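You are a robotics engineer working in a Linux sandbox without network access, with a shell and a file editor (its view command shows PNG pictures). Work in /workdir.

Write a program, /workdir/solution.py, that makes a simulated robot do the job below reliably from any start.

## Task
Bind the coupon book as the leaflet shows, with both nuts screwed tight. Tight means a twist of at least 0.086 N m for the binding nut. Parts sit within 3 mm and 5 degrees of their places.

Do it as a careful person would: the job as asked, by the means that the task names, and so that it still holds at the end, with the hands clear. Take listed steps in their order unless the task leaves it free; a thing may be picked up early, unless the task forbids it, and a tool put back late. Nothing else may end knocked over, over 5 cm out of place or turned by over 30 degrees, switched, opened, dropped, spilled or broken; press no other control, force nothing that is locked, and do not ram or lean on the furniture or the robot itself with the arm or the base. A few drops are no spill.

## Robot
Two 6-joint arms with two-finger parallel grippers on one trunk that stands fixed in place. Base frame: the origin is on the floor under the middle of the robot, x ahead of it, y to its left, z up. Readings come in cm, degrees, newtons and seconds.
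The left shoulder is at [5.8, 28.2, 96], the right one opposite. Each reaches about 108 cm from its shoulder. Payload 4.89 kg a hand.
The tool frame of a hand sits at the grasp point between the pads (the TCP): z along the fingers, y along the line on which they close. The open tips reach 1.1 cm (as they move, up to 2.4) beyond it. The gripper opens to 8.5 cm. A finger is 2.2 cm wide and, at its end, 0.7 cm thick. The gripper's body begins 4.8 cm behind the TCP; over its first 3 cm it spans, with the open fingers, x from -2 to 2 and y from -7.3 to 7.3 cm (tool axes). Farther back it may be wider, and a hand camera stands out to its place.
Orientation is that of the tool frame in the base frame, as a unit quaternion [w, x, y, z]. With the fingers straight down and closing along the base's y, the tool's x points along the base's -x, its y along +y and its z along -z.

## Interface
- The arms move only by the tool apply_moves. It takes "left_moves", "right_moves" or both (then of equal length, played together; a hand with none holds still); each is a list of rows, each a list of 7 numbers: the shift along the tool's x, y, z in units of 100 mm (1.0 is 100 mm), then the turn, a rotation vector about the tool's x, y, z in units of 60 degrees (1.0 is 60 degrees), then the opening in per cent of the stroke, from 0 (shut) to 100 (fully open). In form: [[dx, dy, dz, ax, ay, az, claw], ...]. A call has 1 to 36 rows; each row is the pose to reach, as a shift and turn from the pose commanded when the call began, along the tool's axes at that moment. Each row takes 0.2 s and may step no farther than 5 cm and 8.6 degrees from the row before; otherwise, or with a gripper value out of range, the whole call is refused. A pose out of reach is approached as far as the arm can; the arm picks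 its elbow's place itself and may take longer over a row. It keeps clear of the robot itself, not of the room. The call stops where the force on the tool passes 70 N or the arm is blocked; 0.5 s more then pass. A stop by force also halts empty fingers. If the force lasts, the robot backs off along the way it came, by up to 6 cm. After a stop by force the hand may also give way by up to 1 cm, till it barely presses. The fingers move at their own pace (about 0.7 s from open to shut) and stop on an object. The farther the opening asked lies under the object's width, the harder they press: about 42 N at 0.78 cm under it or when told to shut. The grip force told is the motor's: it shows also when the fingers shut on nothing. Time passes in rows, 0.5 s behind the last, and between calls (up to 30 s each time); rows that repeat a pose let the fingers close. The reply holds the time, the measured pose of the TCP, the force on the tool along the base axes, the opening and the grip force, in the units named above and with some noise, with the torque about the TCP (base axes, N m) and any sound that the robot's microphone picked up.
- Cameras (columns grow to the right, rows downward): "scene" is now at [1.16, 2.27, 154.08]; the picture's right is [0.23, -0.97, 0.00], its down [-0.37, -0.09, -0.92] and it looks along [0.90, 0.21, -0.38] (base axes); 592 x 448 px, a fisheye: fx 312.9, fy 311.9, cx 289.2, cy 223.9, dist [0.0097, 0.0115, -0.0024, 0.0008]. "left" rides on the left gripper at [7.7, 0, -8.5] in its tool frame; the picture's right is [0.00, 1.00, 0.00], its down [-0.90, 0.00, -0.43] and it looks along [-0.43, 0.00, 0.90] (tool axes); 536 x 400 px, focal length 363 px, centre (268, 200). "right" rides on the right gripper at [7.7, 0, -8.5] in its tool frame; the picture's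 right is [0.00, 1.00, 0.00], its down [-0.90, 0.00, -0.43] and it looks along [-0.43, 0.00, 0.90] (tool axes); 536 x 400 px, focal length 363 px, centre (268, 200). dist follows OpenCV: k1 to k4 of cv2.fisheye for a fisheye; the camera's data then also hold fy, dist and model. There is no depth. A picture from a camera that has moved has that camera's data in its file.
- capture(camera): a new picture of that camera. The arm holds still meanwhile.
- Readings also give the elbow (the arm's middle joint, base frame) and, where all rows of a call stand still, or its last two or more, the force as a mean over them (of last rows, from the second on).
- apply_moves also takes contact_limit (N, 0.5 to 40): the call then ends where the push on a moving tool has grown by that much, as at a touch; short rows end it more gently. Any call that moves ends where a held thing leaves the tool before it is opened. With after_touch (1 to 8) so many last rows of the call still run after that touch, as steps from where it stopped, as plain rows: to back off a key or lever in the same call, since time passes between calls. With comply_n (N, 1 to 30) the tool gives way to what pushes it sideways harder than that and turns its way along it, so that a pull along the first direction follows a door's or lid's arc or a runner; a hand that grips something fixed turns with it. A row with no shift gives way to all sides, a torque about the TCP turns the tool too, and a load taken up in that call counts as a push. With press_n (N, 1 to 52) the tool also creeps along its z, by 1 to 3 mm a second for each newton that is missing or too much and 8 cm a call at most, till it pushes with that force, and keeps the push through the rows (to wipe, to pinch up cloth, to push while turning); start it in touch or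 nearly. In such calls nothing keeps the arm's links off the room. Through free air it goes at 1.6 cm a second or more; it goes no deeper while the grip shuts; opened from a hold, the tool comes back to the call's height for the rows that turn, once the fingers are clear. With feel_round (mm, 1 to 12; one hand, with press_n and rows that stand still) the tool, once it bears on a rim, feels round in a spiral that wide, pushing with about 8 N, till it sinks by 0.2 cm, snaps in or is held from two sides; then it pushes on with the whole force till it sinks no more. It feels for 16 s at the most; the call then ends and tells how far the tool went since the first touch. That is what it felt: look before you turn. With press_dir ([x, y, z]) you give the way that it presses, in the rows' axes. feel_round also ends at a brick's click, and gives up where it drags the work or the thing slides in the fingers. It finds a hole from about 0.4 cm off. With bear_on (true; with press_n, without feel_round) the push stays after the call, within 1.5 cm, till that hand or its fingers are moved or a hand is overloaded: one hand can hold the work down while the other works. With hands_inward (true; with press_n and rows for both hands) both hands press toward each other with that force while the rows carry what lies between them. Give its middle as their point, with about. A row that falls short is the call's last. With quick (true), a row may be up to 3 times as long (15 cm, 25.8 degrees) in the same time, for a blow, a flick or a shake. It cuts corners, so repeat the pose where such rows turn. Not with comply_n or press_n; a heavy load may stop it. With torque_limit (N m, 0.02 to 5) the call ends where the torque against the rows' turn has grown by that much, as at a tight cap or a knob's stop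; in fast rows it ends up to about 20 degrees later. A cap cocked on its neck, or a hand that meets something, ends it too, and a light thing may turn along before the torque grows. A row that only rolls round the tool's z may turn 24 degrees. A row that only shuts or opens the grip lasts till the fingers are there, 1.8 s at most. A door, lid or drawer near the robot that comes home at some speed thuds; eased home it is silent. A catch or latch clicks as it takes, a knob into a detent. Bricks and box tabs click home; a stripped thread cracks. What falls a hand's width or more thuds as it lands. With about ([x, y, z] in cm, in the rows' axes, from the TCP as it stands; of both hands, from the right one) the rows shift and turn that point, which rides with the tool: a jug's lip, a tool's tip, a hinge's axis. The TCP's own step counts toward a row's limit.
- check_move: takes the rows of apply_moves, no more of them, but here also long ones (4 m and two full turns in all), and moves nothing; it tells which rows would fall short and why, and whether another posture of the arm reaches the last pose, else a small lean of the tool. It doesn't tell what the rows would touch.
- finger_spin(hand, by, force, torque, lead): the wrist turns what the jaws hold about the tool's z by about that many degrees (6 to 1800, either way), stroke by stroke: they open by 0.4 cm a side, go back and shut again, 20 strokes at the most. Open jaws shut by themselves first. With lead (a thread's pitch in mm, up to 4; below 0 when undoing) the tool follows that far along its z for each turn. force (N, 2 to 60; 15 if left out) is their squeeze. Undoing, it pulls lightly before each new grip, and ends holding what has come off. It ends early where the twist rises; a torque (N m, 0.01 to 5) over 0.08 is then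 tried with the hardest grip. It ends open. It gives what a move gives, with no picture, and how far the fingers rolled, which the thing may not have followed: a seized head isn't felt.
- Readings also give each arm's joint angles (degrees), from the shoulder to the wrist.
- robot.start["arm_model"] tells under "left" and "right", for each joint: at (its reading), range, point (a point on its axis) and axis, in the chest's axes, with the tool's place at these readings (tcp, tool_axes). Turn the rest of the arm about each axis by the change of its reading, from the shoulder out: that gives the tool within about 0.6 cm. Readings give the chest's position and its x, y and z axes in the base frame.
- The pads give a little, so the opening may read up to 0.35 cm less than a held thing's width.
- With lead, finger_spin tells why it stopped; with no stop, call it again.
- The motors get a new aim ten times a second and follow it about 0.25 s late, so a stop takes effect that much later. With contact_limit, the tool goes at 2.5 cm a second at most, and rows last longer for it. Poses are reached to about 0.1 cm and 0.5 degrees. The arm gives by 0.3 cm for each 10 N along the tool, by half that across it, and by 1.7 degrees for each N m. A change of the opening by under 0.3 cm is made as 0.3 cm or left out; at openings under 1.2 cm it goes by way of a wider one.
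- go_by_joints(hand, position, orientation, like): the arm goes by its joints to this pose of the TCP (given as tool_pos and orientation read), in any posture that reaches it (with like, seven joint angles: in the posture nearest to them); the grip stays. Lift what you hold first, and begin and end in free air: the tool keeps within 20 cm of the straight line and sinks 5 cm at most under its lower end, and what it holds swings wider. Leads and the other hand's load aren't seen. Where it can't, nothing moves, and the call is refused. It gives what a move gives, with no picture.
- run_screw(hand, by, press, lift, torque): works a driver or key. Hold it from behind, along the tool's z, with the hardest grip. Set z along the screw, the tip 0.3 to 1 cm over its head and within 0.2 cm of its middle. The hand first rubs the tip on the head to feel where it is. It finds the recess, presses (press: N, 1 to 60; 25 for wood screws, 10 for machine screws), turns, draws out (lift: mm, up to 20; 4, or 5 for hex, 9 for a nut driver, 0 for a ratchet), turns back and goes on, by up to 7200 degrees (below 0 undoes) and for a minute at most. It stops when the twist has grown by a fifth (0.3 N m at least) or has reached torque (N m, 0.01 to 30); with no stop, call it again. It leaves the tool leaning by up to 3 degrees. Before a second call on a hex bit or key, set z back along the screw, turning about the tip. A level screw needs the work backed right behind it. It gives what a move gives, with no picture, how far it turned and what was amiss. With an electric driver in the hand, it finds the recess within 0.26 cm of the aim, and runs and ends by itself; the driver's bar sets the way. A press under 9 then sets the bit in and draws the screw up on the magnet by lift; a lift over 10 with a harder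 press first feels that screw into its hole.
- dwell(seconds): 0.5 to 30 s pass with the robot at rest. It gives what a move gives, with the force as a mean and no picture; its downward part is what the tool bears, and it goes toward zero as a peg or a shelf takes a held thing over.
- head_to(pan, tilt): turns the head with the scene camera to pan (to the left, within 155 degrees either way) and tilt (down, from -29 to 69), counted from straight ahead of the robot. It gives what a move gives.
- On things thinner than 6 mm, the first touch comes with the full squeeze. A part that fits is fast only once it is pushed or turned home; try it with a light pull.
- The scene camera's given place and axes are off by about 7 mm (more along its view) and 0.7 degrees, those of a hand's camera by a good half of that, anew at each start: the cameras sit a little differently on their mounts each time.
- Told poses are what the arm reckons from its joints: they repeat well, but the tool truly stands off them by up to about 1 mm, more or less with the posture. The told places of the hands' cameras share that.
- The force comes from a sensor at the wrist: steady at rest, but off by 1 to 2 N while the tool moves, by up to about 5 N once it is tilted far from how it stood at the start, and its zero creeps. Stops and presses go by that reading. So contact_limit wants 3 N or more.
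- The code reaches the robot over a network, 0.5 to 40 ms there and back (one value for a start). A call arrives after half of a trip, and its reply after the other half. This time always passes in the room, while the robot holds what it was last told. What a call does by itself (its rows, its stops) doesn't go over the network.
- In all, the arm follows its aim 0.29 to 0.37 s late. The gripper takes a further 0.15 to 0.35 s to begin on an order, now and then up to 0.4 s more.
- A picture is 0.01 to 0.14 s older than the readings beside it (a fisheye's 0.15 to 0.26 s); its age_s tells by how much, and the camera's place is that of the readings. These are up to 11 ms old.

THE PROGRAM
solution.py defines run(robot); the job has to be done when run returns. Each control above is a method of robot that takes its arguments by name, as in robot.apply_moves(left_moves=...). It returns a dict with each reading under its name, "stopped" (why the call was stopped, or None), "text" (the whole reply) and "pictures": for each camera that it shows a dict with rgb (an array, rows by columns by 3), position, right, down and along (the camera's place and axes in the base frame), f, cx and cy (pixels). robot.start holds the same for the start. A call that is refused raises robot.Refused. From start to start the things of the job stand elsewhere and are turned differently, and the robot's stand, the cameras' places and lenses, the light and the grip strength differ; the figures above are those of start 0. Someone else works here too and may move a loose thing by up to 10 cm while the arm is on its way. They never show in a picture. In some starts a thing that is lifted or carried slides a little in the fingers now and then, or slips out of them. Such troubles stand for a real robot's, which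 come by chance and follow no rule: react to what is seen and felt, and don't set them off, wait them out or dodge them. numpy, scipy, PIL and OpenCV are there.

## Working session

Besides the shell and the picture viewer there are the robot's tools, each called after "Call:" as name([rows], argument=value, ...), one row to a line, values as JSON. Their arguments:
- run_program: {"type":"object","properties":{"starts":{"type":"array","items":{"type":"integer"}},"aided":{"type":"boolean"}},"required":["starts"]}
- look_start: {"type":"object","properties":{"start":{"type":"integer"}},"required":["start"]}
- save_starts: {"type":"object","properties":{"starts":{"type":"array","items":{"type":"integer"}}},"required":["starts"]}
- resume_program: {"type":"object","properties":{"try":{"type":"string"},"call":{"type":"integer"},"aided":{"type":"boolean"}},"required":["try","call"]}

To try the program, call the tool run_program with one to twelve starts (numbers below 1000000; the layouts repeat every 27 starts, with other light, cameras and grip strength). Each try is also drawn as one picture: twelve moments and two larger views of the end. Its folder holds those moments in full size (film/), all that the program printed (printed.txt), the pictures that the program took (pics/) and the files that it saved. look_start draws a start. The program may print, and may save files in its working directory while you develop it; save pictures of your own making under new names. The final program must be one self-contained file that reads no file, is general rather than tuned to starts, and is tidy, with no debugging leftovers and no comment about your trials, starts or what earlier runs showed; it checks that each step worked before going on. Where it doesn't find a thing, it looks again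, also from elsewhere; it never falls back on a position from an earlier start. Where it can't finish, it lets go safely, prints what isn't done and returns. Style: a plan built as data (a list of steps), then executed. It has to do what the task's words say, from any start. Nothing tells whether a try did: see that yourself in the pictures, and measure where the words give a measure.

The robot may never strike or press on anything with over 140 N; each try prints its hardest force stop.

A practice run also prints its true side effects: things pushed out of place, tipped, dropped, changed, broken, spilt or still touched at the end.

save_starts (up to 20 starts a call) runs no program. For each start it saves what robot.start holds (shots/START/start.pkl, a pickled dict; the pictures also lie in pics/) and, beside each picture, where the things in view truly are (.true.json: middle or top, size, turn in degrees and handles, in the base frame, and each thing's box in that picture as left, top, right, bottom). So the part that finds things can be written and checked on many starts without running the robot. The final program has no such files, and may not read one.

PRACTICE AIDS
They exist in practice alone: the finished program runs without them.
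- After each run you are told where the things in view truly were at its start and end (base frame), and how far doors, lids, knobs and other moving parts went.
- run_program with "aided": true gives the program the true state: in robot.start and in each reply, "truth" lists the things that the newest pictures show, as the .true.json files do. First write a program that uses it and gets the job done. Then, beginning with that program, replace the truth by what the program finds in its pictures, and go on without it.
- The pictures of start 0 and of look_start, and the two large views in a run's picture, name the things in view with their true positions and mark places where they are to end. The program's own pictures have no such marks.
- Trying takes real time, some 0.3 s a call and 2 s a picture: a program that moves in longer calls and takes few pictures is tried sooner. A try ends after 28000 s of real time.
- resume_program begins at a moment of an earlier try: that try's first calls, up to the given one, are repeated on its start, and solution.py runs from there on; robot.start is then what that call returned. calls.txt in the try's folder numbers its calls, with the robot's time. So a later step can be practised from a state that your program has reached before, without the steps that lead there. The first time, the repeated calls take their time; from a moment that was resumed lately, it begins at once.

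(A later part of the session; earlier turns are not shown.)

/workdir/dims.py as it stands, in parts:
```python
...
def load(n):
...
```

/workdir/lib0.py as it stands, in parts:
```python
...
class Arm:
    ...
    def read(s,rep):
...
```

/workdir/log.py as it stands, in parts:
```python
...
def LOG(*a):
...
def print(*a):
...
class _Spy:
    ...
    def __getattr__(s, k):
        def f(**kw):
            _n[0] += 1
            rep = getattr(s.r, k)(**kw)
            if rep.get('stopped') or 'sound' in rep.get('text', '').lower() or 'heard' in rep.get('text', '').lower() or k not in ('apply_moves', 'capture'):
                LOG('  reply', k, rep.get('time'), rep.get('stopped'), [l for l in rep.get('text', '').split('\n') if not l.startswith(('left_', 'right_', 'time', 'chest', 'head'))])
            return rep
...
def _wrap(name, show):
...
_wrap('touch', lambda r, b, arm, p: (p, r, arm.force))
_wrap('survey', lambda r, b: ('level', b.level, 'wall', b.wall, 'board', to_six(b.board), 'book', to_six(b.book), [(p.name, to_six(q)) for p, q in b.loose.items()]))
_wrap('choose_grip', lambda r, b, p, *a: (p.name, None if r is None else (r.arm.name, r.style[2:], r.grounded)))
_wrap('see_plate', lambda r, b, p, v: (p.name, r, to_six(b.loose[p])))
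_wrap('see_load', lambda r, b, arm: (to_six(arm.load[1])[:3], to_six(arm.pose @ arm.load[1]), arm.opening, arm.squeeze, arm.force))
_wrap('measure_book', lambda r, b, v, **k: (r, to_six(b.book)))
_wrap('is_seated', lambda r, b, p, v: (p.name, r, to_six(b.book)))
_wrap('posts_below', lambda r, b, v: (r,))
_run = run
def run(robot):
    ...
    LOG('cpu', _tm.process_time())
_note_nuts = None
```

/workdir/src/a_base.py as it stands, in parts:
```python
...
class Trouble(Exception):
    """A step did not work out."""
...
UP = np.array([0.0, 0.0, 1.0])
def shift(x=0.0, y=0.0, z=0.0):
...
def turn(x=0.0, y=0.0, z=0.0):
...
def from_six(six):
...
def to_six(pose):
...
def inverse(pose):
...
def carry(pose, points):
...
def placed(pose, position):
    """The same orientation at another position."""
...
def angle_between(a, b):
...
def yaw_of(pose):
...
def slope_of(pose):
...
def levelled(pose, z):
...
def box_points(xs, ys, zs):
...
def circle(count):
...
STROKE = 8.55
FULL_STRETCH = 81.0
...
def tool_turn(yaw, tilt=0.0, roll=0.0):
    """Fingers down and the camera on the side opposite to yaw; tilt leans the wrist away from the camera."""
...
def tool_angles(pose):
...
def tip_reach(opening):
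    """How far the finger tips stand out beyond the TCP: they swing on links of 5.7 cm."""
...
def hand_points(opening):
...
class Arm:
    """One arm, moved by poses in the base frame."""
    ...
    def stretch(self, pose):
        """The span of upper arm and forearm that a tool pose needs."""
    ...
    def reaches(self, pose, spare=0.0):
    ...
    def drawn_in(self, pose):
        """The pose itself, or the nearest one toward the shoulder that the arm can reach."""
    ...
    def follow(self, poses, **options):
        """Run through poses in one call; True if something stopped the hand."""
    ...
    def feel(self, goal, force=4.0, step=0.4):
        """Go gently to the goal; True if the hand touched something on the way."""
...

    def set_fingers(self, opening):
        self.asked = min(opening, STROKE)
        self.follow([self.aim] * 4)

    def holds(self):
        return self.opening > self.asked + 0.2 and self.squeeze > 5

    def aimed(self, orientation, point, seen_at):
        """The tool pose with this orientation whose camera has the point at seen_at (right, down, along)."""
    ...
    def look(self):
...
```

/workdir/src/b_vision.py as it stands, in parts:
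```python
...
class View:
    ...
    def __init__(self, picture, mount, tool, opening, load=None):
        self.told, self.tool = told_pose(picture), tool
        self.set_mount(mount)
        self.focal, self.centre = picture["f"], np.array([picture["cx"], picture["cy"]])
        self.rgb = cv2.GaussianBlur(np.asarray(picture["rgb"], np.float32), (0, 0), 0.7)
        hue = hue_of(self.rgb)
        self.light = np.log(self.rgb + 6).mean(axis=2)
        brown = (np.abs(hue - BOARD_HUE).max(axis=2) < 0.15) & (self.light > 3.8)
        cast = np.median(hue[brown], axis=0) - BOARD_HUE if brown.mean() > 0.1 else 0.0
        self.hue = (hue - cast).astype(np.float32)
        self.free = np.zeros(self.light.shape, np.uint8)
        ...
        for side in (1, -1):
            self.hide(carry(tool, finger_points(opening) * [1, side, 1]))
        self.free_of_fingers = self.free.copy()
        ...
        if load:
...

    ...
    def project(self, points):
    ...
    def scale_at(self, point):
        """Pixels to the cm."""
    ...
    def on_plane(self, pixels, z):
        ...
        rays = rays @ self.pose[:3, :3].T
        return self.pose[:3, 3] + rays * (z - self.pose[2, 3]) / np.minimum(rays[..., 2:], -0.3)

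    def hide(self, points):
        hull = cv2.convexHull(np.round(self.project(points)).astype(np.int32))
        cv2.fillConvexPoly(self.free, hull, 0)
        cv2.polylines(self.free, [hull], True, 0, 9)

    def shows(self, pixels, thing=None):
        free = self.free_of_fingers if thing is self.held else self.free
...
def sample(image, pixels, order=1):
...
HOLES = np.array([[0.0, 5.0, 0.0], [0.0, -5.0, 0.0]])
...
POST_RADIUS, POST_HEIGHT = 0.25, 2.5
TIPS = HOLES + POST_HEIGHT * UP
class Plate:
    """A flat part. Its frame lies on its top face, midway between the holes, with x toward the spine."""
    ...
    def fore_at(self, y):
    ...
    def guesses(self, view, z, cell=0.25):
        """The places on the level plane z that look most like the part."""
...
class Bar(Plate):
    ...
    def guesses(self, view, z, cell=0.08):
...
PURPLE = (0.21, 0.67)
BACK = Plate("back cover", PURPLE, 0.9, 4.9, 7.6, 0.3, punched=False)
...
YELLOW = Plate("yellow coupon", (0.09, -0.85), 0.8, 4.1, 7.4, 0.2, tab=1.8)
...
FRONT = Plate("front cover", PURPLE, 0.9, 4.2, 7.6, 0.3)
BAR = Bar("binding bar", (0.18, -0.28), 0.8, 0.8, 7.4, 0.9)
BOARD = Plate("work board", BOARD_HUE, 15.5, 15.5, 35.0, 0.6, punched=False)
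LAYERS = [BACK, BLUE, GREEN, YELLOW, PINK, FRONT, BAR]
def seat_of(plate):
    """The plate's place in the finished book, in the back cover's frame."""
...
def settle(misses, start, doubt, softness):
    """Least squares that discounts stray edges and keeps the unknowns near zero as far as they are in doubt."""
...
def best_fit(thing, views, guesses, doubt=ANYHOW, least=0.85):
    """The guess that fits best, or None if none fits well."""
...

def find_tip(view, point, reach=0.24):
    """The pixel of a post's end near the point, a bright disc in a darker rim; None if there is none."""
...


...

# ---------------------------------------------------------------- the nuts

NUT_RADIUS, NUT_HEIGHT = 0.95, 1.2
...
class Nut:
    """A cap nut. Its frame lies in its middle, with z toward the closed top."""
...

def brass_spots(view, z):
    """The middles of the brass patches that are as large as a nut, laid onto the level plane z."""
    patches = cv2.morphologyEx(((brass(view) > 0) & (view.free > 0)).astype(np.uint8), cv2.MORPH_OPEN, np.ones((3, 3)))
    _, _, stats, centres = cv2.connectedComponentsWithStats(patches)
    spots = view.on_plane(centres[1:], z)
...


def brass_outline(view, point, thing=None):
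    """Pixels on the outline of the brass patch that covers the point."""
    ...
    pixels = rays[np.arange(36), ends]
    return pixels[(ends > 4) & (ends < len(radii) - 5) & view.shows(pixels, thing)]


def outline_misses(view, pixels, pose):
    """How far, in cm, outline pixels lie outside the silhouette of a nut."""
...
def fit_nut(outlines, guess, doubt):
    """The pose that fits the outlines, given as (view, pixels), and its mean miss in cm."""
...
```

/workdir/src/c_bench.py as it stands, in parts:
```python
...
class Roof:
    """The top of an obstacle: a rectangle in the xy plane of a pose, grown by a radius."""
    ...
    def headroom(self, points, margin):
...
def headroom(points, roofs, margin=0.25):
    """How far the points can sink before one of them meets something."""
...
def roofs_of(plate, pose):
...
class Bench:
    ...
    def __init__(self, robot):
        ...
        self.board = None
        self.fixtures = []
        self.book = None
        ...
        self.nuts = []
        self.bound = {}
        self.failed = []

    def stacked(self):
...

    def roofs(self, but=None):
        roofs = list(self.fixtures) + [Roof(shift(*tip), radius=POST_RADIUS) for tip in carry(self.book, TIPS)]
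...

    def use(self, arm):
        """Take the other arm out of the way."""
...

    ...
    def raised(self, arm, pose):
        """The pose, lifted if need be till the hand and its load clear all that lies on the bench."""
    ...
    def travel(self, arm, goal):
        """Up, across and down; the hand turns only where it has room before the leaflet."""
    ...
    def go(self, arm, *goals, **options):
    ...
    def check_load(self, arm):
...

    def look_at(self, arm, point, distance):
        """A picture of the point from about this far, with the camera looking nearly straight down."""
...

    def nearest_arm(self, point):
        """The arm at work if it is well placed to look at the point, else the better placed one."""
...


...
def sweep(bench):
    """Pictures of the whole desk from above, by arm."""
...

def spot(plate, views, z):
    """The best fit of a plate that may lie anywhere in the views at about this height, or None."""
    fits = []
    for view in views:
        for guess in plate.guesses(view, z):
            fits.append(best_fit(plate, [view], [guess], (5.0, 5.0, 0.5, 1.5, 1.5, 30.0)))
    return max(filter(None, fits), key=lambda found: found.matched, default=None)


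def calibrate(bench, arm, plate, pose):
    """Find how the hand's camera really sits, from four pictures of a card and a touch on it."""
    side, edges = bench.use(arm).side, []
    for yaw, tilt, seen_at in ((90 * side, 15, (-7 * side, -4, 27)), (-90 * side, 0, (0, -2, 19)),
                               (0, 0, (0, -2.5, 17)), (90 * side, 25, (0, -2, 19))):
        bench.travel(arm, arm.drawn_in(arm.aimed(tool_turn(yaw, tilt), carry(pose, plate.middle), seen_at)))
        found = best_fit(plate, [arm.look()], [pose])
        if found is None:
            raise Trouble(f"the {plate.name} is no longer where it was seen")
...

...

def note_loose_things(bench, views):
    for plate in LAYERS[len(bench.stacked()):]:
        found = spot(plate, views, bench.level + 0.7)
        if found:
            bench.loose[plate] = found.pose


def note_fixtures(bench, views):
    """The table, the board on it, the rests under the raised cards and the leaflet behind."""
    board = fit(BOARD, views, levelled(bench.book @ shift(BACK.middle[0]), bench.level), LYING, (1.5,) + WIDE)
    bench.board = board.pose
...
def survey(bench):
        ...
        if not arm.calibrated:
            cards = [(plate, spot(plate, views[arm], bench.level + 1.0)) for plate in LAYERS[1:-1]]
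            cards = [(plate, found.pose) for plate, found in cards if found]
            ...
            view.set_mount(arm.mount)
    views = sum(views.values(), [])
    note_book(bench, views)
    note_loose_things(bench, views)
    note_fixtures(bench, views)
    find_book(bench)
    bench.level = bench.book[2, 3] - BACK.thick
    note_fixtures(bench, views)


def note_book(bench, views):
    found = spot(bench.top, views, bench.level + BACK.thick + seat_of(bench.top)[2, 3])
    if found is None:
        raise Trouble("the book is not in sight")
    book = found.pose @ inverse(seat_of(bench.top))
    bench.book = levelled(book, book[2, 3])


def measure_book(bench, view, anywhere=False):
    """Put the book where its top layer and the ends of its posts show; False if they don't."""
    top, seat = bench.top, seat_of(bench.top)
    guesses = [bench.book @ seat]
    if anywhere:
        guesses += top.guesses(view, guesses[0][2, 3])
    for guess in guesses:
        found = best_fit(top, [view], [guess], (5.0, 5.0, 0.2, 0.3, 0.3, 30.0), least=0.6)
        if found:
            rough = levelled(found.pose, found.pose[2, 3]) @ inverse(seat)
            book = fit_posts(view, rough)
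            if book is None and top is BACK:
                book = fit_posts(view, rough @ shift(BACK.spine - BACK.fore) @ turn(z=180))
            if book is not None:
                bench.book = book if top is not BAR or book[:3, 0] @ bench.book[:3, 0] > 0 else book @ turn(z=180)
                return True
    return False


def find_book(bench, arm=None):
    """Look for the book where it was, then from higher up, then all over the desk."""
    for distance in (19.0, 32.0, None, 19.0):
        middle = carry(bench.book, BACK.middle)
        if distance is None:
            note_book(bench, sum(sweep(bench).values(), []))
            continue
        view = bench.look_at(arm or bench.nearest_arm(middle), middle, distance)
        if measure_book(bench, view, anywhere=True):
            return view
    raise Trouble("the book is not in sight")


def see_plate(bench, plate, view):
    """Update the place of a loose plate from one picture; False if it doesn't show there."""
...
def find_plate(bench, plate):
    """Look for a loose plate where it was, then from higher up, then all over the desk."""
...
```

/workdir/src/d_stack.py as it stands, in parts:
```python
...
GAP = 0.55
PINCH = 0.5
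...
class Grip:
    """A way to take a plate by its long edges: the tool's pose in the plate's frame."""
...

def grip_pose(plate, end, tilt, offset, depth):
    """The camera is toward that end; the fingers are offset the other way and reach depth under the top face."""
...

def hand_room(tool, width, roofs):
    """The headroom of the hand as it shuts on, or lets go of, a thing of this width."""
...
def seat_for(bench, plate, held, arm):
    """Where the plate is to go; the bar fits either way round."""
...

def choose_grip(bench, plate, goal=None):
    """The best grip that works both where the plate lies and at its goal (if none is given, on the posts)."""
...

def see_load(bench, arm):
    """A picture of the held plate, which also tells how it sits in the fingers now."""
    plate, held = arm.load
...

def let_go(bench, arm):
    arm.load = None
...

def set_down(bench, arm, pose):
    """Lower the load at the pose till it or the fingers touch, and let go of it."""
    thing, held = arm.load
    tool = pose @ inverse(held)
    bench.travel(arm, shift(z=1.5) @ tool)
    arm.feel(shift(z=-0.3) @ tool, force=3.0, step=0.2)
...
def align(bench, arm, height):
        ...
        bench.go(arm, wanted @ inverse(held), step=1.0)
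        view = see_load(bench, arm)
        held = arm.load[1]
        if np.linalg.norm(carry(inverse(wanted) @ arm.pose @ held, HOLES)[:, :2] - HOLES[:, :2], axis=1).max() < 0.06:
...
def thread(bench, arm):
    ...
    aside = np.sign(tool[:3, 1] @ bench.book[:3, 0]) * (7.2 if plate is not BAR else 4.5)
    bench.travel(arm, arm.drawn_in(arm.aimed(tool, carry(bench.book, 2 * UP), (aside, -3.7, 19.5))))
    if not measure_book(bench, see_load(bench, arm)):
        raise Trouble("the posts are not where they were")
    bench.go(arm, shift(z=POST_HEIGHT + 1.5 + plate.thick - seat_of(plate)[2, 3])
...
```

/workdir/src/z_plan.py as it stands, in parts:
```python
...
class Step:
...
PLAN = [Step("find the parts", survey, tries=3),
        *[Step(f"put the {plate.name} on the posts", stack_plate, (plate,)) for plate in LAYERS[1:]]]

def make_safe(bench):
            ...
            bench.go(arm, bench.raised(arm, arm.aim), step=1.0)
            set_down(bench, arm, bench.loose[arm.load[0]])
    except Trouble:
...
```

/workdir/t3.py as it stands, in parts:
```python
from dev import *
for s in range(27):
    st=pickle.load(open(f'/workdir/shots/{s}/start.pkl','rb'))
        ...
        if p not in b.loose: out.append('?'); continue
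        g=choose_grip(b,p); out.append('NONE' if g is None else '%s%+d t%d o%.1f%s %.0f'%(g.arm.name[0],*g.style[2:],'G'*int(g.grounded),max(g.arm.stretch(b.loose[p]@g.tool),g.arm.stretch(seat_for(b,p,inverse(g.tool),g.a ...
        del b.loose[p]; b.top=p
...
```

```bash
cd /workdir && python3 - <<'E'
s=open('src/a_base.py').read()
s=s.replace('''    def set_fingers(self''','''    def roll(self, by, step=20.0, settle=2, **options):
        """Turn about the fingers' axis, clockwise from behind; True if something stopped the hand."""
        angles = np.linspace(0, by, int(abs(by) / step) + 2)[1:].tolist() + [by] * settle
        return self.follow([self.aim @ turn(z=angle) for angle in angles], **options)

    def set_fingers(self''')
s=s.replace('''        return self.opening > self.asked + 0.2 and self.squeeze > 5
''','''        return self.opening > max(self.asked + 0.2, 1.0) and self.squeeze > 5
''')
open('src/a_base.py','w').write(s)

s=open('src/b_vision.py').read()
a=s.index('def find_tip('); b=s.index('# ---------------------------------------------------------------- the nuts')
s=s[:a]+'''def find_disc(view, pose, radius, reach, bright):
    """The best match for an even disc in a contrasting rim, near the pose and in its plane: (middle, contrast)."""
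    steps = np.linspace(-reach, reach, int(reach / 0.0075) + 1)
    centres = box_points(steps, steps, (0,))
    glow = np.sqrt(view.rgb[..., :2].mean(axis=2)) * (1 if bright else -1)
    core, inner, outer = (sample(glow, view.project(carry(pose, centres[:, None] + radius * share * circle(16))))
                          for share in (0.3, 0.7, 1.32))
    contrast = np.sort(inner - outer, axis=1)[:, :12].mean(axis=1) - np.hstack([core, inner]).std(axis=1)
    return carry(pose, centres[contrast.argmax()]), contrast.max()


def find_tip(view, point, reach=0.21):
    """The pixel of a post's flat, bright end near the point; None if there is none."""
    middle, contrast = find_disc(view, shift(*point), 0.17, reach, bright=True)
    whole = view.shows(view.project(middle + POST_RADIUS * circle(8)), view.held).all()
    return view.project(middle) if whole and contrast > 0.25 else None


def fit_posts(view, book, posts=(0, 1)):
    """The back cover's pose, set right by the ends of these posts; None unless they all show."""
    tips = TIPS[list(posts)]
    pixels = [find_tip(view, tip) for tip in carry(book, tips)]
    if any(pixel is None for pixel in pixels):
        return None

    def misses(six):
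        return (view.project(carry(book @ from_six(six), tips)) - pixels).ravel()

    if not pixels:
        return book
    doubt = (2.0, 2.0, 0.1, 0.01, 0.01, 20.0) if len(pixels) == 2 else (2.0, 2.0, 0.01, 0.01, 0.01, 0.5)
    six = settle(misses, np.zeros(6), np.array(doubt), 5.0)
    return book @ from_six(six) if np.abs(misses(six)).max() < 1.0 else None


'''+s[b:]
s=s.replace('''BOARD = Plate(''','''BESIDE_BAR = Plate("front cover", PURPLE, -0.8, 4.2, 7.6, 0.3, punched=False)
HEARTS = np.array([[-2.45, 5.5, 0.0], [-2.45, -5.5, 0.0]])
BOARD = Plate(''')
s=s.replace('''        return self.pose[:3, 3]


def brass(''','''        return self.pose[:3, 3]

    @property
    def upright(self):
        return slope_of(self.pose) < 1


def brass(''')
s=s.replace('''def brass_spots(view, z):
    """The middles of the brass patches that are as large as a nut, laid onto the level plane z."""
    patches = cv2.morphologyEx(((brass(view) > 0) & (view.free > 0)).astype(np.uint8), cv2.MORPH_OPEN, np.ones((3, 3)))
''','''def brass_spots(view, z, others):
    """The middles of nut-sized brass patches, laid onto the level plane z; others are known yellow shapes."""
    patches = (brass(view) > 0) * view.free
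    for points in others:
        view.blank(patches, points)
    patches = cv2.morphologyEx(patches, cv2.MORPH_OPEN, np.ones((3, 3)))
''')
s=s.replace('''    def hide(self, points):
        hull = cv2.convexHull(np.round(self.project(points)).astype(np.int32))
        cv2.fillConvexPoly(self.free, hull, 0)
        cv2.polylines(self.free, [hull], True, 0, 9)
''','''    def blank(self, mask, points):
        hull = cv2.convexHull(np.round(self.project(points)).astype(np.int32))
        cv2.fillConvexPoly(mask, hull, 0)
        cv2.polylines(mask, [hull], True, 0, 9)
''').replace('self.hide(carry(tool','self.blank(self.free, carry(tool')
s=s.replace('''def brass_outline(view, point, thing=None):''','''def brass_outline(view, point):''').replace('''view.shows(pixels, thing)]


def outline''','''view.shows(pixels, view.held)]


def outline''')
s+='''

def shape_nut(outlines, middle):
    """The pose of a nut that may stand, lean or lie; None if the outlines are not those of a nut."""
    free = (1.0, 1.0, 1.0, 60.0, 60.0)
    leans = [turn()] + [turn(z=yaw) @ turn(y=slope) for slope in (45, 90) for yaw in range(0, 360, 90)]
    pose, miss = min((fit_nut(outlines, shift(*middle) @ lean, free) for lean in leans), key=lambda found: found[1])
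    if miss > 0.06:
        return None
    ways = [fit_nut(outlines, pose @ turn(x=angle), free) for angle in (0, 180)]
    pose = min(ways, key=lambda way: way[1] - 0.02 * hole_seen(outlines, way[0]))[0]
    if not 13 < slope_of(pose) < 167:
        holed = max(hole_seen(outlines, way[0]) for way in ways)
        pose = fit_nut(outlines, shift(*pose[:3, 3]) @ turn(x=180 * holed), (1.0, 1.0, 1.0, 0.01, 0.01))[0]
    return pose


def hole_seen(outlines, pose):
    """Whether a picture that looks onto the nut's underside shows the dark hole in it."""
    under = pose @ shift(z=-NUT_HEIGHT / 2)
    facing = [view for view, _ in outlines if angle_between(view.pose[:3, 3] - under[:3, 3], -under[:3, 2]) < 65]
    return bool(facing) and np.mean([find_disc(view, under, 0.27, 0.2, bright=False)[1] for view in facing]) > 0.5
'''
open('src/b_vision.py','w').write(s)

s=open('src/c_bench.py').read()
a=s.index('    def roofs(self, but=None):'); b=s.index('    def use(self')
s=s[:a]+'''    def bare_posts(self):
        return [post for post in (0, 1) if post not in self.capped]

    def roofs(self, but=None):
        """All obstacles, but for one loose thing; BACK stands for the whole book."""
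        roofs = list(self.fixtures)
        if but is not BACK:
            roofs += [Roof(shift(*tip), radius=POST_RADIUS) for tip in carry(self.book, TIPS)]
            roofs += [Roof(self.book @ shift(*TIPS[post] + NUT_HEIGHT * UP), radius=NUT_RADIUS) for post in self.capped]
            for plate in self.stacked():
                roofs += roofs_of(plate, self.book @ seat_of(plate))
        for plate, pose in self.loose.items():
            roofs += roofs_of(plate, pose) if plate is not but else []
        return roofs + [Roof(shift(*nut.middle + UP * (0.6 if nut.upright else 1.0)), radius=NUT_RADIUS + 0.1)
                        for nut in self.nuts if nut is not but]

    def yellow_shapes(self):
        """Point sets round all that has the hue of brass and is no loose nut."""
        yellow, front = (self.loose.get(plate, self.book @ seat_of(plate)) for plate in (YELLOW, FRONT))
        shapes = [carry(yellow, YELLOW.outline if YELLOW in self.loose else YELLOW.outline[4:])]
        shapes += [carry(front, heart + 1.1 * circle(8)) for heart in HEARTS]
        return shapes + [carry(self.book, Nut.corners + TIPS[post] + 0.3 * UP) for post in self.capped]

'''+s[b:]
s=s.replace('''        self.bound = {}
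''','''        self.capped = set()
        self.tight = {}
        self.home = None
''')
a=s.index('    def look_at('); b=s.index('    def nearest_arm')
s=s[:a]+'''    def look_from(self, arm, orientation, point, seen_at):
        """A picture with the point near seen_at (right, down, along), as far as reach and room allow."""
        pose = self.raised(arm, arm.drawn_in(arm.aimed(orientation, point, seen_at)))
        while headroom(carry(pose, hand_points(arm.asked)), self.fixtures) < 1.0:
            pose = shift(x=-0.5) @ pose
        self.travel(self.use(arm), pose)
        return arm.look()

    def look_at(self, arm, point, distance):
        """A picture of the point from about this far, with the camera looking nearly straight down."""
        arm.asked = STROKE
        return self.look_from(arm, tool_turn(90 * arm.side, 20), point, (0.0, -0.12 * distance, distance))

'''+s[b:]
s=s.replace('''def spot(plate, views, z):
    """The best fit of a plate that may lie anywhere in the views at about this height, or None."""
    fits = []
    for view in views:
        for guess in plate.guesses(view, z):
            fits.append(best_fit(plate, [view], [guess], (5.0, 5.0, 0.5, 1.5, 1.5, 30.0)))
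    return max(filter(None, fits), key=lambda found: found.matched, default=None)
''','''def spot(plate, views, guesses_in, least=0.85):
    """The best fit of a plate that lies level anywhere in the views, or None."""
    fits = [best_fit(plate, [view], [guess], (5.0, 5.0, 0.5, 1.5, 1.5, 30.0), least)
            for view in views for guess in guesses_in(view)]
    return max(filter(None, fits), key=lambda found: found.matched, default=None)


def spot_loose(bench, plate, views):
    return spot(plate, views, lambda view: plate.guesses(view, bench.level + 0.9))


def top_guesses(bench, view):
    """Where the top layer of the book may lie in the picture."""
    z = bench.level + BACK.thick + seat_of(bench.top)[2, 3]
    if bench.top is BAR:
        return [shift(z=BAR.thick) @ guess for guess in BESIDE_BAR.guesses(view, z - BAR.thick)]
    return bench.top.guesses(view, z)
''')
s=s.replace('''        bench.travel(arm, arm.drawn_in(arm.aimed(tool_turn(yaw, tilt), carry(pose, plate.middle), seen_at)))
        found = best_fit(plate, [arm.look()], [pose])
''','''        view = bench.look_from(arm, tool_turn(yaw, tilt), carry(pose, plate.middle), seen_at)
        found = best_fit(plate, [view], [pose])
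''').replace("    side, edges = bench.use(arm).side, []\n","    side, edges = arm.side, []\n    arm.asked = STROKE\n")
s=s.replace('''        found = spot(plate, views, bench.level + 0.7)
        if found:
            bench.loose[plate] = found.pose
''','''        found = spot_loose(bench, plate, views)
        if found:
            bench.loose[plate] = found.pose


def nut_spots(bench, view):
    spots = brass_spots(view, bench.level + NUT_HEIGHT / 2, bench.yellow_shapes())
    return [spot for spot in spots if spot[0] < bench.wall and abs(spot[1] - bench.board[1, 3]) < BOARD.half + 8]


def note_nuts(bench, views):
    spots = [spot for view in views for spot in nut_spots(bench, view)]
    bench.nuts = []
    while spots:
        near = np.linalg.norm(np.array(spots) - spots[0], axis=1) < 1.4
        bench.nuts.append(Nut(shift(*np.array(spots)[near].mean(axis=0))))
        spots = list(np.array(spots)[~near])
''')
s=s.replace("spot(plate, views[arm], bench.level + 1.0)","spot_loose(bench, plate, views[arm])")
s=s.replace('''    note_book(bench, views)
    note_loose_things(bench, views)
    note_fixtures(bench, views)
    find_book(bench)
    bench.level = bench.book[2, 3] - BACK.thick
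    note_fixtures(bench, views)
''','''    note_book(bench, views)
    middle = carry(bench.book, BACK.middle)
    find_book(bench)
    bench.level = bench.book[2, 3] - BACK.thick
    note_plates(bench, views)
    note_fixtures(bench, views, middle)
    note_nuts(bench, views)
''').replace('note_loose_things','note_plates')
s=s.replace('def note_fixtures(bench, views):','def note_fixtures(bench, views, middle):').replace("levelled(bench.book @ shift(BACK.middle[0]), bench.level)","shift(*middle[:2], bench.level)")
s=s.replace("self.fixtures = []","self.fixtures = [Roof(shift(z=self.level), radius=np.inf)]")
a=s.index('def note_book('); b=s.index('def see_plate')
s=s[:a]+'''def note_book(bench, views):
    found = spot(bench.top, views, lambda view: top_guesses(bench, view), 0.85 if bench.top is BACK else 0.6)
    if found is None:
        raise Trouble("the book is not in sight")
    bench.book = levelled(found.pose, found.pose[2, 3]) @ inverse(seat_of(bench.top))


def measure_book(bench, view, posts, anywhere=False):
    """Put the book where its top layer and the ends of these posts show; False if they don't."""
    top, seat = bench.top, seat_of(bench.top)
    for guess in [bench.book @ seat] + (top_guesses(bench, view) if anywhere else []):
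        found = best_fit(top, [view], [guess], (5.0, 5.0, 0.2, 0.3, 0.3, 30.0), least=0.6)
        if found:
            rough = levelled(found.pose, found.pose[2, 3]) @ inverse(seat)
            book = fit_posts(view, rough, posts)
            if book is None and top is BACK:
                book = fit_posts(view, rough @ shift(BACK.spine - BACK.fore) @ turn(z=180))
            if book is not None:
                bench.book = book
                return True
    return False


def find_book(bench, arm=None):
    """Look for the book where it was, then from higher up, then all over the desk."""
    for distance in (19.0, 32.0, 21.0, None, 19.0):
        middle = carry(bench.book, BACK.middle)
        if distance is None:
            note_book(bench, sweep(bench)[0])
            continue
        view = bench.look_at(arm or bench.nearest_arm(middle), middle, distance)
        posts = (0, 1) if distance < 25 and bench.top is not BAR else ()
        if measure_book(bench, view, posts, anywhere=True) and distance < 25:
            return view
    raise Trouble("the book is not in sight")


'''+s[b:]
s=s.replace("sweep(bench)[0]","all_of(sweep(bench))").replace("sum(sweep(bench).values(), [])","all_of(sweep(bench))").replace("sum(views.values(), [])","all_of(views)")
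s=s.replace('''def spot(plate, views, guesses_in''','''def all_of(views):
    return sum(views.values(), [])


def spot(plate, views, guesses_in''')
open('src/c_bench.py','w').write(s)

s=open('src/d_stack.py').read()
a=s.index('def grip_pose('); b=s.index('def hand_room')
s=s[:a]+'''def grip_pose(plate, end, tilt, offset, roll, depth):
    """The camera is toward that end; the fingers are offset the other way and reach depth under the top face."""
    width = plate.spine + plate.fore_at(-end * offset)
    lean, sunk = np.radians(max(abs(tilt), 0.1)), max(depth - plate.thick / 2, 0.05)
    behind, ahead = sunk * np.tan(lean), min(sunk / np.tan(lean), 2.2 / np.cos(lean) - sunk * np.tan(lean))
    way = 1 if tilt >= 0 else -1
    middle = shift(plate.spine - width / 2, 0.0, -plate.thick / 2) @ turn(y=roll)
    corner = shift(0.0, -end * (offset + way * (ahead - behind) / 2), -sunk) @ turn(x=end * tilt)
    return middle @ corner @ tool_turn(-90 * end) @ shift(1.1 * way, 0, -tip_reach(width)), width


'''+s[b:]
a=s.index('def choose_grip('); b=s.index('def see_load')
s=s[:a]+'''def grips_on(bench, plate, pose, roll):
    """The grips with this roll that have room where the plate lies, as (cost, style, tool, width, grounded)."""
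    roofs = bench.roofs(but=plate)
    for end, tilt, offset in product((1, -1), (15, 0, 25, 35, -10, 45), (1.8, 0.0, 3.0, -1.2, 4.5, -3.0)):
        if plate.tab is not None and 1.0 < abs(-end * offset - plate.tab) < 2.9:
            continue
        full = plate.thick + (0.6 if plate is not BAR else -0.12)
        tool, width = grip_pose(plate, end, tilt, offset, roll, full)
        room = hand_room(pose @ tool, width, roofs)
        depth = full + min(room, 0.0)
        bite = depth - width / 2 * np.sin(np.radians(abs(roll)))
        if bite > min(plate.thick - 0.12, 0.4):
            cost = 4 * (full - bite) + 0.03 * abs(tilt - (15 if room > -0.4 else 0)) + 0.25 * abs(offset - 1.8)
            yield cost, (plate, end, tilt, offset, roll), *grip_pose(plate, end, tilt, offset, roll, depth), room < 0


def choose_grip(bench, plate, pose, goal=None):
    """The best grip that works both where the plate lies and at its goal (if none is given, on the posts)."""
    options, roofs = [], bench.roofs(but=plate)
    for roll in (0, 6, -6, 12, -12, 20, -20):
        for (cost, style, tool, width, grounded), arm in product(grips_on(bench, plate, pose, roll), bench.arms):
            take = pose @ tool
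            give = (seat_for(bench, plate, inverse(tool), arm) if goal is None else goal) @ tool
            if arm.reaches(take) and arm.reaches(give) and hand_room(give, width, roofs) > -0.95:
                spare = FULL_STRETCH - max(arm.stretch(take), arm.stretch(give))
                cost += (0.4 * max(3 - spare, 0) + 0.002 * abs(tool_angles(give)[0] - 90 * arm.side)
                         + 0.02 * abs(pose[1, 3] - arm.shoulder[1]) + 0.6 * bench.failed.count(style))
                options.append((cost, Grip(arm, tool, width, style, grounded)))
        if options:
            return min(options, key=lambda option: option[0])[1]
    return None


'''+s[b:]
a=s.index('def see_load('); b=s.index('def let_go')
s=s[:a]+'''def see_load(bench, arm, view):
    """Tell from the picture how the held plate sits in the fingers now."""
    plate, held = arm.load
    swung = [turn(y=angle) @ held for angle in (0, 7, -7, 15, -15)]
    slid = [shift(x, 0, z) @ held for x, z in ((0, 0.6), (1.0, 0), (-1.0, 0))]
    found = best_fit(plate, [view], [view.tool @ guess for guess in swung + slid], least=0.7)
    if found is None:
        arm.follow([arm.aim] * 2)
        bench.check_load(arm)
        raise Trouble(f"the {plate.name} is not held as it should be")
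    arm.load = (plate, inverse(view.tool) @ found.pose)
    return view


def close_on(bench, arm, tool, width, grounded, name):
    """Sink the open fingers round a thing and pinch it."""
    arm.asked = width + 2 * GAP
    bench.go(arm, shift(z=1.6) @ tool, settle=3)
    arm.feel(shift(z=-0.4 * grounded) @ tool, step=0.2 if grounded else 0.4)
    if arm.pose[2, 3] > tool[2, 3] + 0.4:
        raise Trouble(f"the fingers met something beside the {name}")
    arm.set_fingers(width - PINCH)
    if not arm.holds() or abs(arm.opening - width) > 0.4:
        raise Trouble(f"the fingers missed the {name}")


def pick_plate(bench, plate):
    """Take a loose plate by its long edges and lift it; returns the arm that has it."""
    for _ in range(4):
        grip = choose_grip(bench, plate, bench.loose[plate]) if plate in bench.loose else None
        if grip is None:
            find_plate(bench, plate)
            continue
        arm, believed = bench.use(grip.arm), bench.loose[plate]
        arm.asked = grip.width + 3.0
        bench.travel(arm, shift(z=6.0) @ believed @ grip.tool)
        if not see_plate(bench, plate, arm.look()):
            find_plate(bench, plate)
        elif np.abs(carry(bench.loose[plate], HOLES) - carry(believed, HOLES)).max() < 0.3:
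            break
    else:
        raise Trouble(f"no hand can get at the {plate.name}")
    bench.failed.append(grip.style)
    close_on(bench, arm, bench.loose[plate] @ grip.tool, grip.width, grip.grounded, plate.name)
    arm.load = (plate, inverse(arm.pose) @ bench.loose[plate])
    bench.go(arm, bench.raised(arm, arm.aim), step=1.2)
    see_load(bench, arm, arm.look())
    bench.failed.remove(grip.style)
    return arm


'''+s[b:]
s=s.replace("view = see_load(bench, arm)\n","view = see_load(bench, arm, arm.look())\n").replace("    see_load(bench, arm)\n    held","    see_load(bench, arm, arm.look())\n    held")
s=s.replace('''    bench.travel(arm, arm.drawn_in(arm.aimed(tool, carry(bench.book, 2 * UP), (aside, -3.7, 19.5))))
    if not measure_book(bench, see_load(bench, arm)):
''','''    view = bench.look_from(arm, tool, carry(bench.book, 2 * UP), (aside, -3.7, 19.5))
    if not measure_book(bench, see_load(bench, arm, view), (0, 1)):
''')
s=s.replace('''def set_down(bench, arm, pose):
    """Lower the load at the pose till it or the fingers touch, and let go of it."""
    thing, held = arm.load
    tool = pose @ inverse(held)
''','''def set_down(bench, arm, pose):
    """Lower the load at the pose till it or the fingers touch, and let go of it."""
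    tool = pose @ inverse(arm.load[1])
''')
s+='''

def slide_book(bench, goal):
    """Take the whole book by its long edges and slide it over the board."""
    grip = choose_grip(bench, BACK, bench.book, goal)
    if grip is None:
        raise Trouble("no hand can slide the book")
    arm, believed = grip.arm, bench.book
    find_book(bench, arm)
    if np.abs(bench.book - believed).max() > 0.5:
        raise Trouble("the book has been moved")
    bench.failed.append(grip.style)
    arm.asked = grip.width + 2 * GAP
    bench.travel(arm, shift(z=4.0) @ bench.book @ grip.tool)
    close_on(bench, arm, bench.book @ grip.tool, grip.width, grip.grounded, "book")
    held = inverse(arm.pose) @ bench.book
    bench.go(arm, shift(z=0.1) @ arm.aim, shift(z=0.1) @ goal @ inverse(held), step=0.4)
    bench.book = levelled(arm.pose @ held, bench.book[2, 3])
    let_go(bench, arm)
    find_book(bench, arm)
    bench.failed.remove(grip.style)
'''
open('src/d_stack.py','w').write(s)
E
cat > src/e_nuts.py <<'E'


# ---------------------------------------------------------------- fetching a nut

NUT_BITE = 0.2
TILTS = (-28.0, 50.0)


def see_nut(bench, arm, nut, others):
    """Measure a nut from three sides; False if there is none about that place."""
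    arm.asked, outlines = STROKE, []
    for yaw, tilt in ((90 * arm.side, 22), (90 * arm.side, -5), (0, -5)):
        view = bench.look_from(arm, tool_turn(yaw, tilt), nut.middle, (0.0, -1.0, 16.5))
        spots = brass_spots(view, nut.middle[2], others)
        spot = min(spots, key=lambda spot: np.linalg.norm(spot - nut.middle), default=None)
        if spot is None or np.linalg.norm(spot - nut.middle) > (1.6 if outlines else 3.0):
            return False
        if not outlines:
            nut.pose = shift(*spot)
        outlines.append((view, brass_outline(view, spot)))
    pose = shape_nut(outlines, nut.middle)
    if pose is not None:
        nut.pose = pose
    return pose is not None


def find_nut(bench, goal):
    """The loose nut nearest to the goal, freshly measured; looks round about it, then all over the desk."""
    for search in (False, False, True, False, True, False):
        if search or not bench.nuts:
            note_nuts(bench, all_of(sweep(bench)))
        if not bench.nuts:
            continue
        nut = min(bench.nuts, key=lambda nut: np.linalg.norm(nut.middle - goal) + 20 * bench.failed.count(nut))
        arm = bench.nearest_arm(nut.middle)
        if see_nut(bench, arm, nut, bench.yellow_shapes()):
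            return nut
        bench.nuts.remove(nut)
        for spot in nut_spots(bench, bench.look_at(arm, nut.middle, 30.0)):
            if all(np.linalg.norm(spot - other.middle) > 1.5 for other in bench.nuts):
                bench.nuts.append(Nut(shift(*spot)))
    raise Trouble("no loose nut is in sight")


def nut_grip(bench, nut, yaw, tilt, bite):
    """The tool pose that takes the nut with the tips as near to bite past its middle as there is room for."""
    roofs = bench.roofs(but=nut)
    for depth in np.arange(bite, -0.05, -0.1):
        tool = shift(*nut.middle) @ tool_turn(yaw, tilt) @ shift(z=depth - tip_reach(2 * NUT_RADIUS))
        if hand_room(tool, 2 * NUT_RADIUS, roofs) > 0.08:
            return tool, bite - depth
    return None, bite


def straight_grip(bench, arm, nut):
    """A tool pose along the axis of an upright nut, or None."""
    options = []
    for yaw in range(-120, 121, 15) if nut.upright else ():
        tool, short = nut_grip(bench, nut, yaw, 0.0, NUT_BITE)
        if tool is not None and arm.reaches(tool):
            room = headroom(carry(tool, hand_points(2 * NUT_RADIUS + 3 * GAP)), bench.roofs(but=nut), 0.6)
            options.append((5 * short + (room < 0) + 0.002 * abs(yaw) + bench.failed.count((nut, yaw)), yaw, tool))
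    if not options:
        return None
    _, yaw, tool = min(options, key=lambda option: option[0])
    bench.failed.append((nut, yaw))
    return tool


def righting_grip(bench, nut):
    """An arm, its tool pose on the nut, and the tilt at which it holds the nut most nearly upright."""
    axis, options = nut.pose[:3, 2], []
    heading = np.degrees(np.arctan2(axis[1], axis[0]))
    yaws = (heading, heading - 180 * np.sign(heading)) if 1 < slope_of(nut.pose) < 179 else range(-120, 121, 30)
    for arm, yaw, tilt in product(bench.arms, yaws, (0, -10, -20, -28, 15, 30, 45)):
        tool, short = nut_grip(bench, nut, yaw, tilt, 0.45)
        if tool is not None and arm.reaches(tool):
            lean = np.degrees(np.arctan2(*carry(turn(z=-yaw), axis)[[0, 2]]))
            lean = lean if abs(lean) < 179 else np.copysign(180, tilt - 10)
            then = np.clip(tilt - lean, *TILTS)
            cost = (0.06 * abs(tilt - lean - then) + 0.01 * abs(tilt) + 4 * short + 0.002 * abs(yaw)
                    + 0.4 * max(arm.stretch(tool) + 3 - FULL_STRETCH, 0) + 0.02 * abs(nut.middle[1] - arm.shoulder[1])
                    + bench.failed.count((nut, arm, tilt)))
            options.append((cost, arm, tool, tilt, then))
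    if not options:
        bench.failed.append(nut)
        raise Trouble("no hand can get at the nut")
    _, arm, tool, tilt, then = min(options, key=lambda option: option[0])
    bench.failed.append((nut, arm, tilt))
    return arm, tool, then


def pick_nut(bench, arm, nut, tool):
    """Look at the nut once more from just above, then take it and lift it."""
    bench.use(arm).asked = 5.0
    bench.travel(arm, shift(z=4.5) @ tool)
    view = arm.look()
    outline = brass_outline(view, nut.middle)
    pose, miss = fit_nut([(view, outline)], shift(*nut.middle) @ placed(nut.pose, np.zeros(3)), (1.0, 1.0, 1.0, 0.01, 0.01))
    seen = view.on_plane(view.project(pose[:3, 3]), nut.middle[2])
    if len(outline) < 18 or miss > 0.07 or np.linalg.norm(seen - nut.middle) > 0.5:
        raise Trouble("the nut is no longer where it was")
    tool = shift(*(seen - nut.middle) / 2) @ tool
    nut.pose = shift(*(seen - nut.middle) / 2) @ nut.pose
    close_on(bench, arm, tool, 2 * NUT_RADIUS, False, nut.name)
    arm.load = (nut, shift(y=-(inverse(arm.pose) @ nut.pose)[1, 3]) @ inverse(arm.pose) @ nut.pose)
    arm.set_fingers(0.0)
    bench.go(arm, bench.raised(arm, arm.aim), step=1.2)


def free_place(bench, nut, near, usable):
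    """The usable place on the board nearest to a point that has room all round a nut."""
    places = carry(bench.board, box_points(np.arange(-11, 12, 2.0), np.arange(-31, 32, 2.0), (NUT_HEIGHT / 2,)))
    around, roofs = np.vstack([radius * circle(16) for radius in (0.8, 1.6, 2.4, 3.2)]), bench.roofs(but=nut)
    for place in places[np.linalg.norm(places - near, axis=1).argsort()]:
        if headroom(place + around - 0.4 * UP, roofs) > 0 and usable(place):
            return place
    raise Trouble("there is no room to set the nut down")


def stand_up(bench, nut, worker):
    """Set a nut that leans, lies or is out of the worker's reach upright in a free place."""
    arm, tool, tilt = righting_grip(bench, nut)
    held = inverse(tool) @ nut.pose

    def tools_at(place):
        tools = [tool_turn(yaw, tilt) for yaw in sorted((0, 90, -90), key=lambda yaw: abs(yaw - tool_angles(tool)[0]))]
        tools = [placed(each, place + 0.4 * UP - carry(each, held[:3, 3])) for each in tools]
        return [each for each in tools
                if arm.reaches(each, 1.0) and hand_room(shift(z=0.6) @ each, 2 * NUT_RADIUS, bench.roofs(but=nut)) > 0]

    place = free_place(bench, nut, nut.middle,
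                       lambda place: worker.reaches(shift(*place + 2 * UP) @ tool_turn(0), 3.0) and tools_at(place))
    pick_nut(bench, arm, nut, tool)
    set_down(bench, arm, shift(z=-0.4) @ tools_at(place)[0] @ arm.load[1])
    nut.pose = shift(*place)


def fetch_nut(bench, arm, goal):
    """Get a nut into this hand, upright and in line with the fingers."""
    for _ in range(5):
        nut = find_nut(bench, goal)
        tool = straight_grip(bench, arm, nut)
        if tool is not None:
            return pick_nut(bench, arm, nut, tool)
        stand_up(bench, nut, arm)
        goal = nut.middle
    raise Trouble("the nut would not stand upright")


# ---------------------------------------------------------------- screwing

PITCH = 0.08
SWING = 115.0
PRESS = 10.0
TWIST = 0.135


def over_post(book, post):
    return shift(*carry(book, TIPS[post]) + 3.0 * UP) @ tool_turn(0)


def choose_post(bench):
    """The post to do next and the arm for it; slides the book nearer if no arm reaches that far."""
    def pairs(book):
        return [(arm.stretch(over_post(book, post)), post, arm)
                for post in (0, 1) if post not in bench.tight for arm in bench.arms]

    def best(book):
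        return min(pairs(book), key=lambda pair: pair[0])

    if best(bench.book)[0] > FULL_STRETCH - 0.2:
        rim, roofs = BACK.points - (BACK.thick - 0.15) * UP, bench.roofs(but=BACK)
        for way in sorted(box_points(np.arange(0, -15, -0.5), np.arange(-6, 6.1, 1.0), (0,)), key=np.linalg.norm):
            if best(shift(*way) @ bench.book)[0] < FULL_STRETCH - 0.7 and all(
                    headroom(carry(bench.book, rim) + way * share, roofs, 0.4) > 0 for share in (0.25, 0.5, 0.75, 1.0)):
                slide_book(bench, shift(*way) @ bench.book)
                break
        if best(bench.book)[0] > FULL_STRETCH:
            raise Trouble("the post is out of reach")
    return best(bench.book)[1:]


def nut_slide(view, arm):
    """How far the held nut shows from where it was taken, across the camera's line of sight."""
    pose = view.tool @ arm.load[1]
    outline = brass_outline(view, pose[:3, 3])
    centre = view.project(pose[:3, 3])
    ends = outline[np.abs(outline[:, 0] - centre[0]) < 0.55 * view.scale_at(pose[:3, 3])]
    ends = ends[ends[:, 1] < centre[1]]
    return np.median(outline_misses(view, ends, pose)) if len(ends) > 2 else np.inf


def set_on_post(bench, arm, post):
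    """Lower the held nut onto the post's end."""
    nut, held = arm.load
    view = bench.look_from(arm, tool_turn(np.clip(yaw_of(bench.book) + 90 * np.sign(TIPS[post, 1]), -130, 130), 20),
                           carry(bench.book, TIPS[post]), (0.0, -1.6, 17.0))
    if abs(nut_slide(view, arm)) > 0.2:
        raise Trouble("the nut has slid in the fingers")
    if not measure_book(bench, view, (post,)):
        raise Trouble("the post is not where it was")
    middle = carry(bench.book, TIPS[post]) + NUT_HEIGHT / 2 * UP
    tool = placed(tool_turn(SWING), middle - carry(tool_turn(SWING), held[:3, 3]))
    bench.travel(arm, shift(z=0.6) @ tool)
    touched = arm.feel(shift(z=-0.4) @ tool, force=3.0, step=0.1)
    bench.check_load(arm)
    if not touched or abs(arm.pose[2, 3] - tool[2, 3]) > 0.35:
        raise Trouble("the nut did not come down on the post")
    arm.load = None
    bench.nuts.remove(nut)
    bench.capped.add(post)


def ease_off(bench, arm):
    """Open the fingers and take the push off."""
    arm.set_fingers(2 * (NUT_RADIUS + GAP))
    arm.follow([shift(z=1.1) @ arm.aim] * 2)
    arm.aim = arm.pose


def grip_anew(bench, arm, post, height):
    """Take the nut, whose underside is this far above the bar, at the start of a stroke; returns the idle twist."""
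    under = carry(bench.book @ seat_of(BAR), HOLES[post]) + height * UP
    tool = shift(*under + (NUT_HEIGHT / 2 - NUT_BITE + 0.05 + tip_reach(2 * NUT_RADIUS)) * UP) @ tool_turn(SWING)
    arm.roll(tool_angles(arm.aim)[0] - SWING, settle=0)
    bench.go(arm, tool, step=0.5, contact_limit=8.0)
    idle = arm.moment[2]
    arm.set_fingers(0.0)
    if abs(arm.opening - 2 * NUT_RADIUS) > 0.25:
        raise Trouble("the nut is not on the post")
    return (idle + arm.moment[2]) / 2


def press(arm):
    """Bear down on the nut: that keeps the loose book from turning with it."""
    arm.follow([arm.aim] * 5, press_n=PRESS)


def run_down(bench, arm, post, height):
    """Turn the gripped nut, stroke by stroke, till it bears on the bar."""
    for _ in range(int(height / PITCH * 360 / (2 * SWING)) + 5):
        press(arm)
        stopped = arm.roll(2 * SWING, step=12.0, press_n=PRESS, torque_limit=0.08)
        height = max(height - PITCH * (SWING - tool_angles(arm.pose)[0]) / 360, 0.0)
        ease_off(bench, arm)
        if stopped and height < 0.15:
            return
        grip_anew(bench, arm, post, height)
    raise Trouble("the nut does not take the thread")


def tighten(bench, arm, post):
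    """Turn on in small steps till the wrist feels the twist; returns that twist."""
    bar = carry(bench.book @ seat_of(BAR), HOLES[post])[2]
    for _ in range(4):
        idle = grip_anew(bench, arm, post, 0.0)
        press(arm)
        twists = [0.0, 0.0]
        while np.mean(twists[-2:]) < TWIST and len(twists) < 25 and arm.pose[2, 3] - tip_reach(arm.opening) > bar + 0.15:
            arm.roll(5.0, settle=2, press_n=PRESS)
            twists.append(arm.moment[2] - idle)
        clear = arm.pose[2, 3] - tip_reach(arm.opening) > bar + 0.1
        ease_off(bench, arm)
        if clear and np.mean(twists[-2:]) >= TWIST:
            return np.mean(twists[-2:])
    raise Trouble("the nut does not get tight")


def nut_height(bench, arm, post):
    """How far above the bar the nut on this post sits, by pictures; None if there is no nut."""
    find_book(bench, arm)
    seat = carry(bench.book @ seat_of(BAR), HOLES[post]) + NUT_HEIGHT / 2 * UP
    nut = Nut(shift(*seat + 0.2 * UP))
    bench.capped.discard(post)
    if not see_nut(bench, arm, nut, bench.yellow_shapes()) or np.linalg.norm((nut.middle - seat)[:2]) > 0.5:
        return None
    bench.capped.add(post)
    return nut.middle[2] - seat[2]


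def bind_post(bench):
    """Put a nut on one post and screw it tight."""
    bench.home = bench.book if bench.home is None else bench.home
    post, arm = choose_post(bench)
    height = nut_height(bench, arm, post) if post in bench.capped else None
    if height is None:
        fetch_nut(bench, arm, carry(bench.book, TIPS[post]))
        set_on_post(bench, arm, post)
        height = POST_HEIGHT - seat_of(BAR)[2, 3]
    else:
        arm.asked = 2 * (NUT_RADIUS + GAP)
        bench.travel(arm, shift(z=1.0) @ over_post(bench.book, post) @ turn(z=-SWING))
        grip_anew(bench, arm, post, max(height, 0.0))
    run_down(bench, arm, post, max(height, 0.0))
    twist = tighten(bench, arm, post)
    height = nut_height(bench, arm, post)
    if height is None or height > 0.25:
        raise Trouble("the nut does not sit on the bar")
    bench.tight[post] = twist
    print(f"nut tight with {twist:.2f} N m")
E
python3 - <<'E'
s=open('/workdir/src/z_plan.py').read()
s=s.replace('''for plate in LAYERS[1:]]]''','''for plate in LAYERS[1:]],
        Step("screw the first nut tight", bind_post),
        Step("screw the second nut tight", bind_post)]''')
s=s.replace('''            set_down(bench, arm, bench.loose[arm.load[0]])''','''            thing = arm.load[0]
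            set_down(bench, arm, bench.loose[thing] if thing in bench.loose else thing.pose)''')
open('/workdir/src/z_plan.py','w').write(s)
s=open('/workdir/log.py').read()
s=s.replace("_note_nuts = None\n","")
s=s.replace("lambda r, b, p, *a: (p.name, None if r is None else (r.arm.name, r.style[2:], r.grounded))","lambda r, b, p, *a: (p.name, None if r is None else (r.arm.name, r.style[1:], bool(r.grounded)))")
s=s.replace("_wrap('see_load', lambda r, b, arm:","_wrap('see_load', lambda r, b, arm, v:").replace("lambda r, b, v, **k: (r, to_six(b.book))","lambda r, b, v, *a, **k: (r, to_six(b.book))")
s=s.replace("[(p.name, to_six(q)) for p, q in b.loose.items()]))","[(p.name, to_six(q)[[0,1,2,5]]) for p, q in b.loose.items()], [n.middle for n in b.nuts]))")
s=s.replace("_run = run","""_wrap('see_nut', lambda r, b, arm, n, o: (r, arm.name, n.middle, n.pose[:3, 2]))
_wrap('fit_nut_', lambda r, *a: (r[1],))
_wrap('hole_seen', lambda r, o, p: (r, p[:3, 2]))
_wrap('nut_slide', lambda r, *a: (r,))
_wrap('straight_grip', lambda r, b, arm, n: (arm.name, None if r is None else (r[:3, 3], tool_angles(r))))
_wrap('righting_grip', lambda r, b, n: (r[0].name, r[1][:3, 3], tool_angles(r[1]), r[2]))
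_wrap('close_on', lambda r, b, arm, t, *a: (arm.pose[:3, 3] - t[:3, 3], arm.opening, arm.squeeze, arm.force))
_wrap('set_on_post', lambda r, b, arm, p: (arm.pose[:3, 3] - carry(b.book, TIPS[p]), arm.squeeze))
_wrap('grip_anew', lambda r, b, arm, p, h: (round(h, 2), arm.pose[:3, 3], arm.opening, r))
_wrap('nut_height', lambda r, *a: (r,))
_wrap('choose_post', lambda r, b: (r[0], r[1].name))
_roll = Arm.roll
def _roll2(s, by, *a, **k):
    r = _roll(s, by, *a, **k)
    if k.get('press_n'): LOG('  roll', by, r, s.pose[:3, 3], round(tool_angles(s.pose)[0]), s.force, s.moment[2])
    return r
Arm.roll = _roll2
for _s in PLAN: _s.action = globals()[_s.action.__name__]
_run = run""")
s=s.replace("if not l.startswith(('left_', 'right_', 'time', 'chest', 'head'))","if not l.startswith(('left', 'right', 'time', 'chest', 'head', 'stopped'))").replace("rep.get('stopped'), [l","(rep.get('stopped') or '')[:110], [l")
open('/workdir/log.py','w').write(s)
E
./build.sh log.py && sed -i 's/g=choose_grip(b,p);/g=choose_grip(b,p,b.loose[p]);/; s/o%.1f%s/o%.1f r%d%s/; s/\*g.style\[2:\]/*g.style[1:]/; s/for s in range(27)/for s in (4,6,9)/' t3.py && python3 t3.py; python3 -m pyflakes solution.py 2>/dev/null | head
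```

```text
4 [80.7 -9.8] l-1 t15 o1.8 r0 74 | r+1 t15 o1.8 r0 65 | l-1 t15 o1.8 r0 74 | r+1 t15 o1.8 r0 66 | l-1 t15 o1.8 r0 74 | r+1 t15 o1.8 r0 68
6 [85.7  0.2] l-1 t15 o1.8 r0 74 | r+1 t15 o1.8 r0 74 | l-1 t15 o1.8 r0 74 | r+1 t15 o1.8 r0 74 | l-1 t15 o1.8 r0 74 | r+1 t15 o1.8 r-6G 79
9 [ 90.7 -14.8] r+1 t25 o1.8 r0 78 | r+1 t15 o1.8 r0 74 | r+1 t15 o1.8 r0 74 | r+1 t15 o1.8 r0 74 | l-1 t45 o1.8 r0 80 | r-1 t-10 o1.8 r0 79
0.8258748054504395
```

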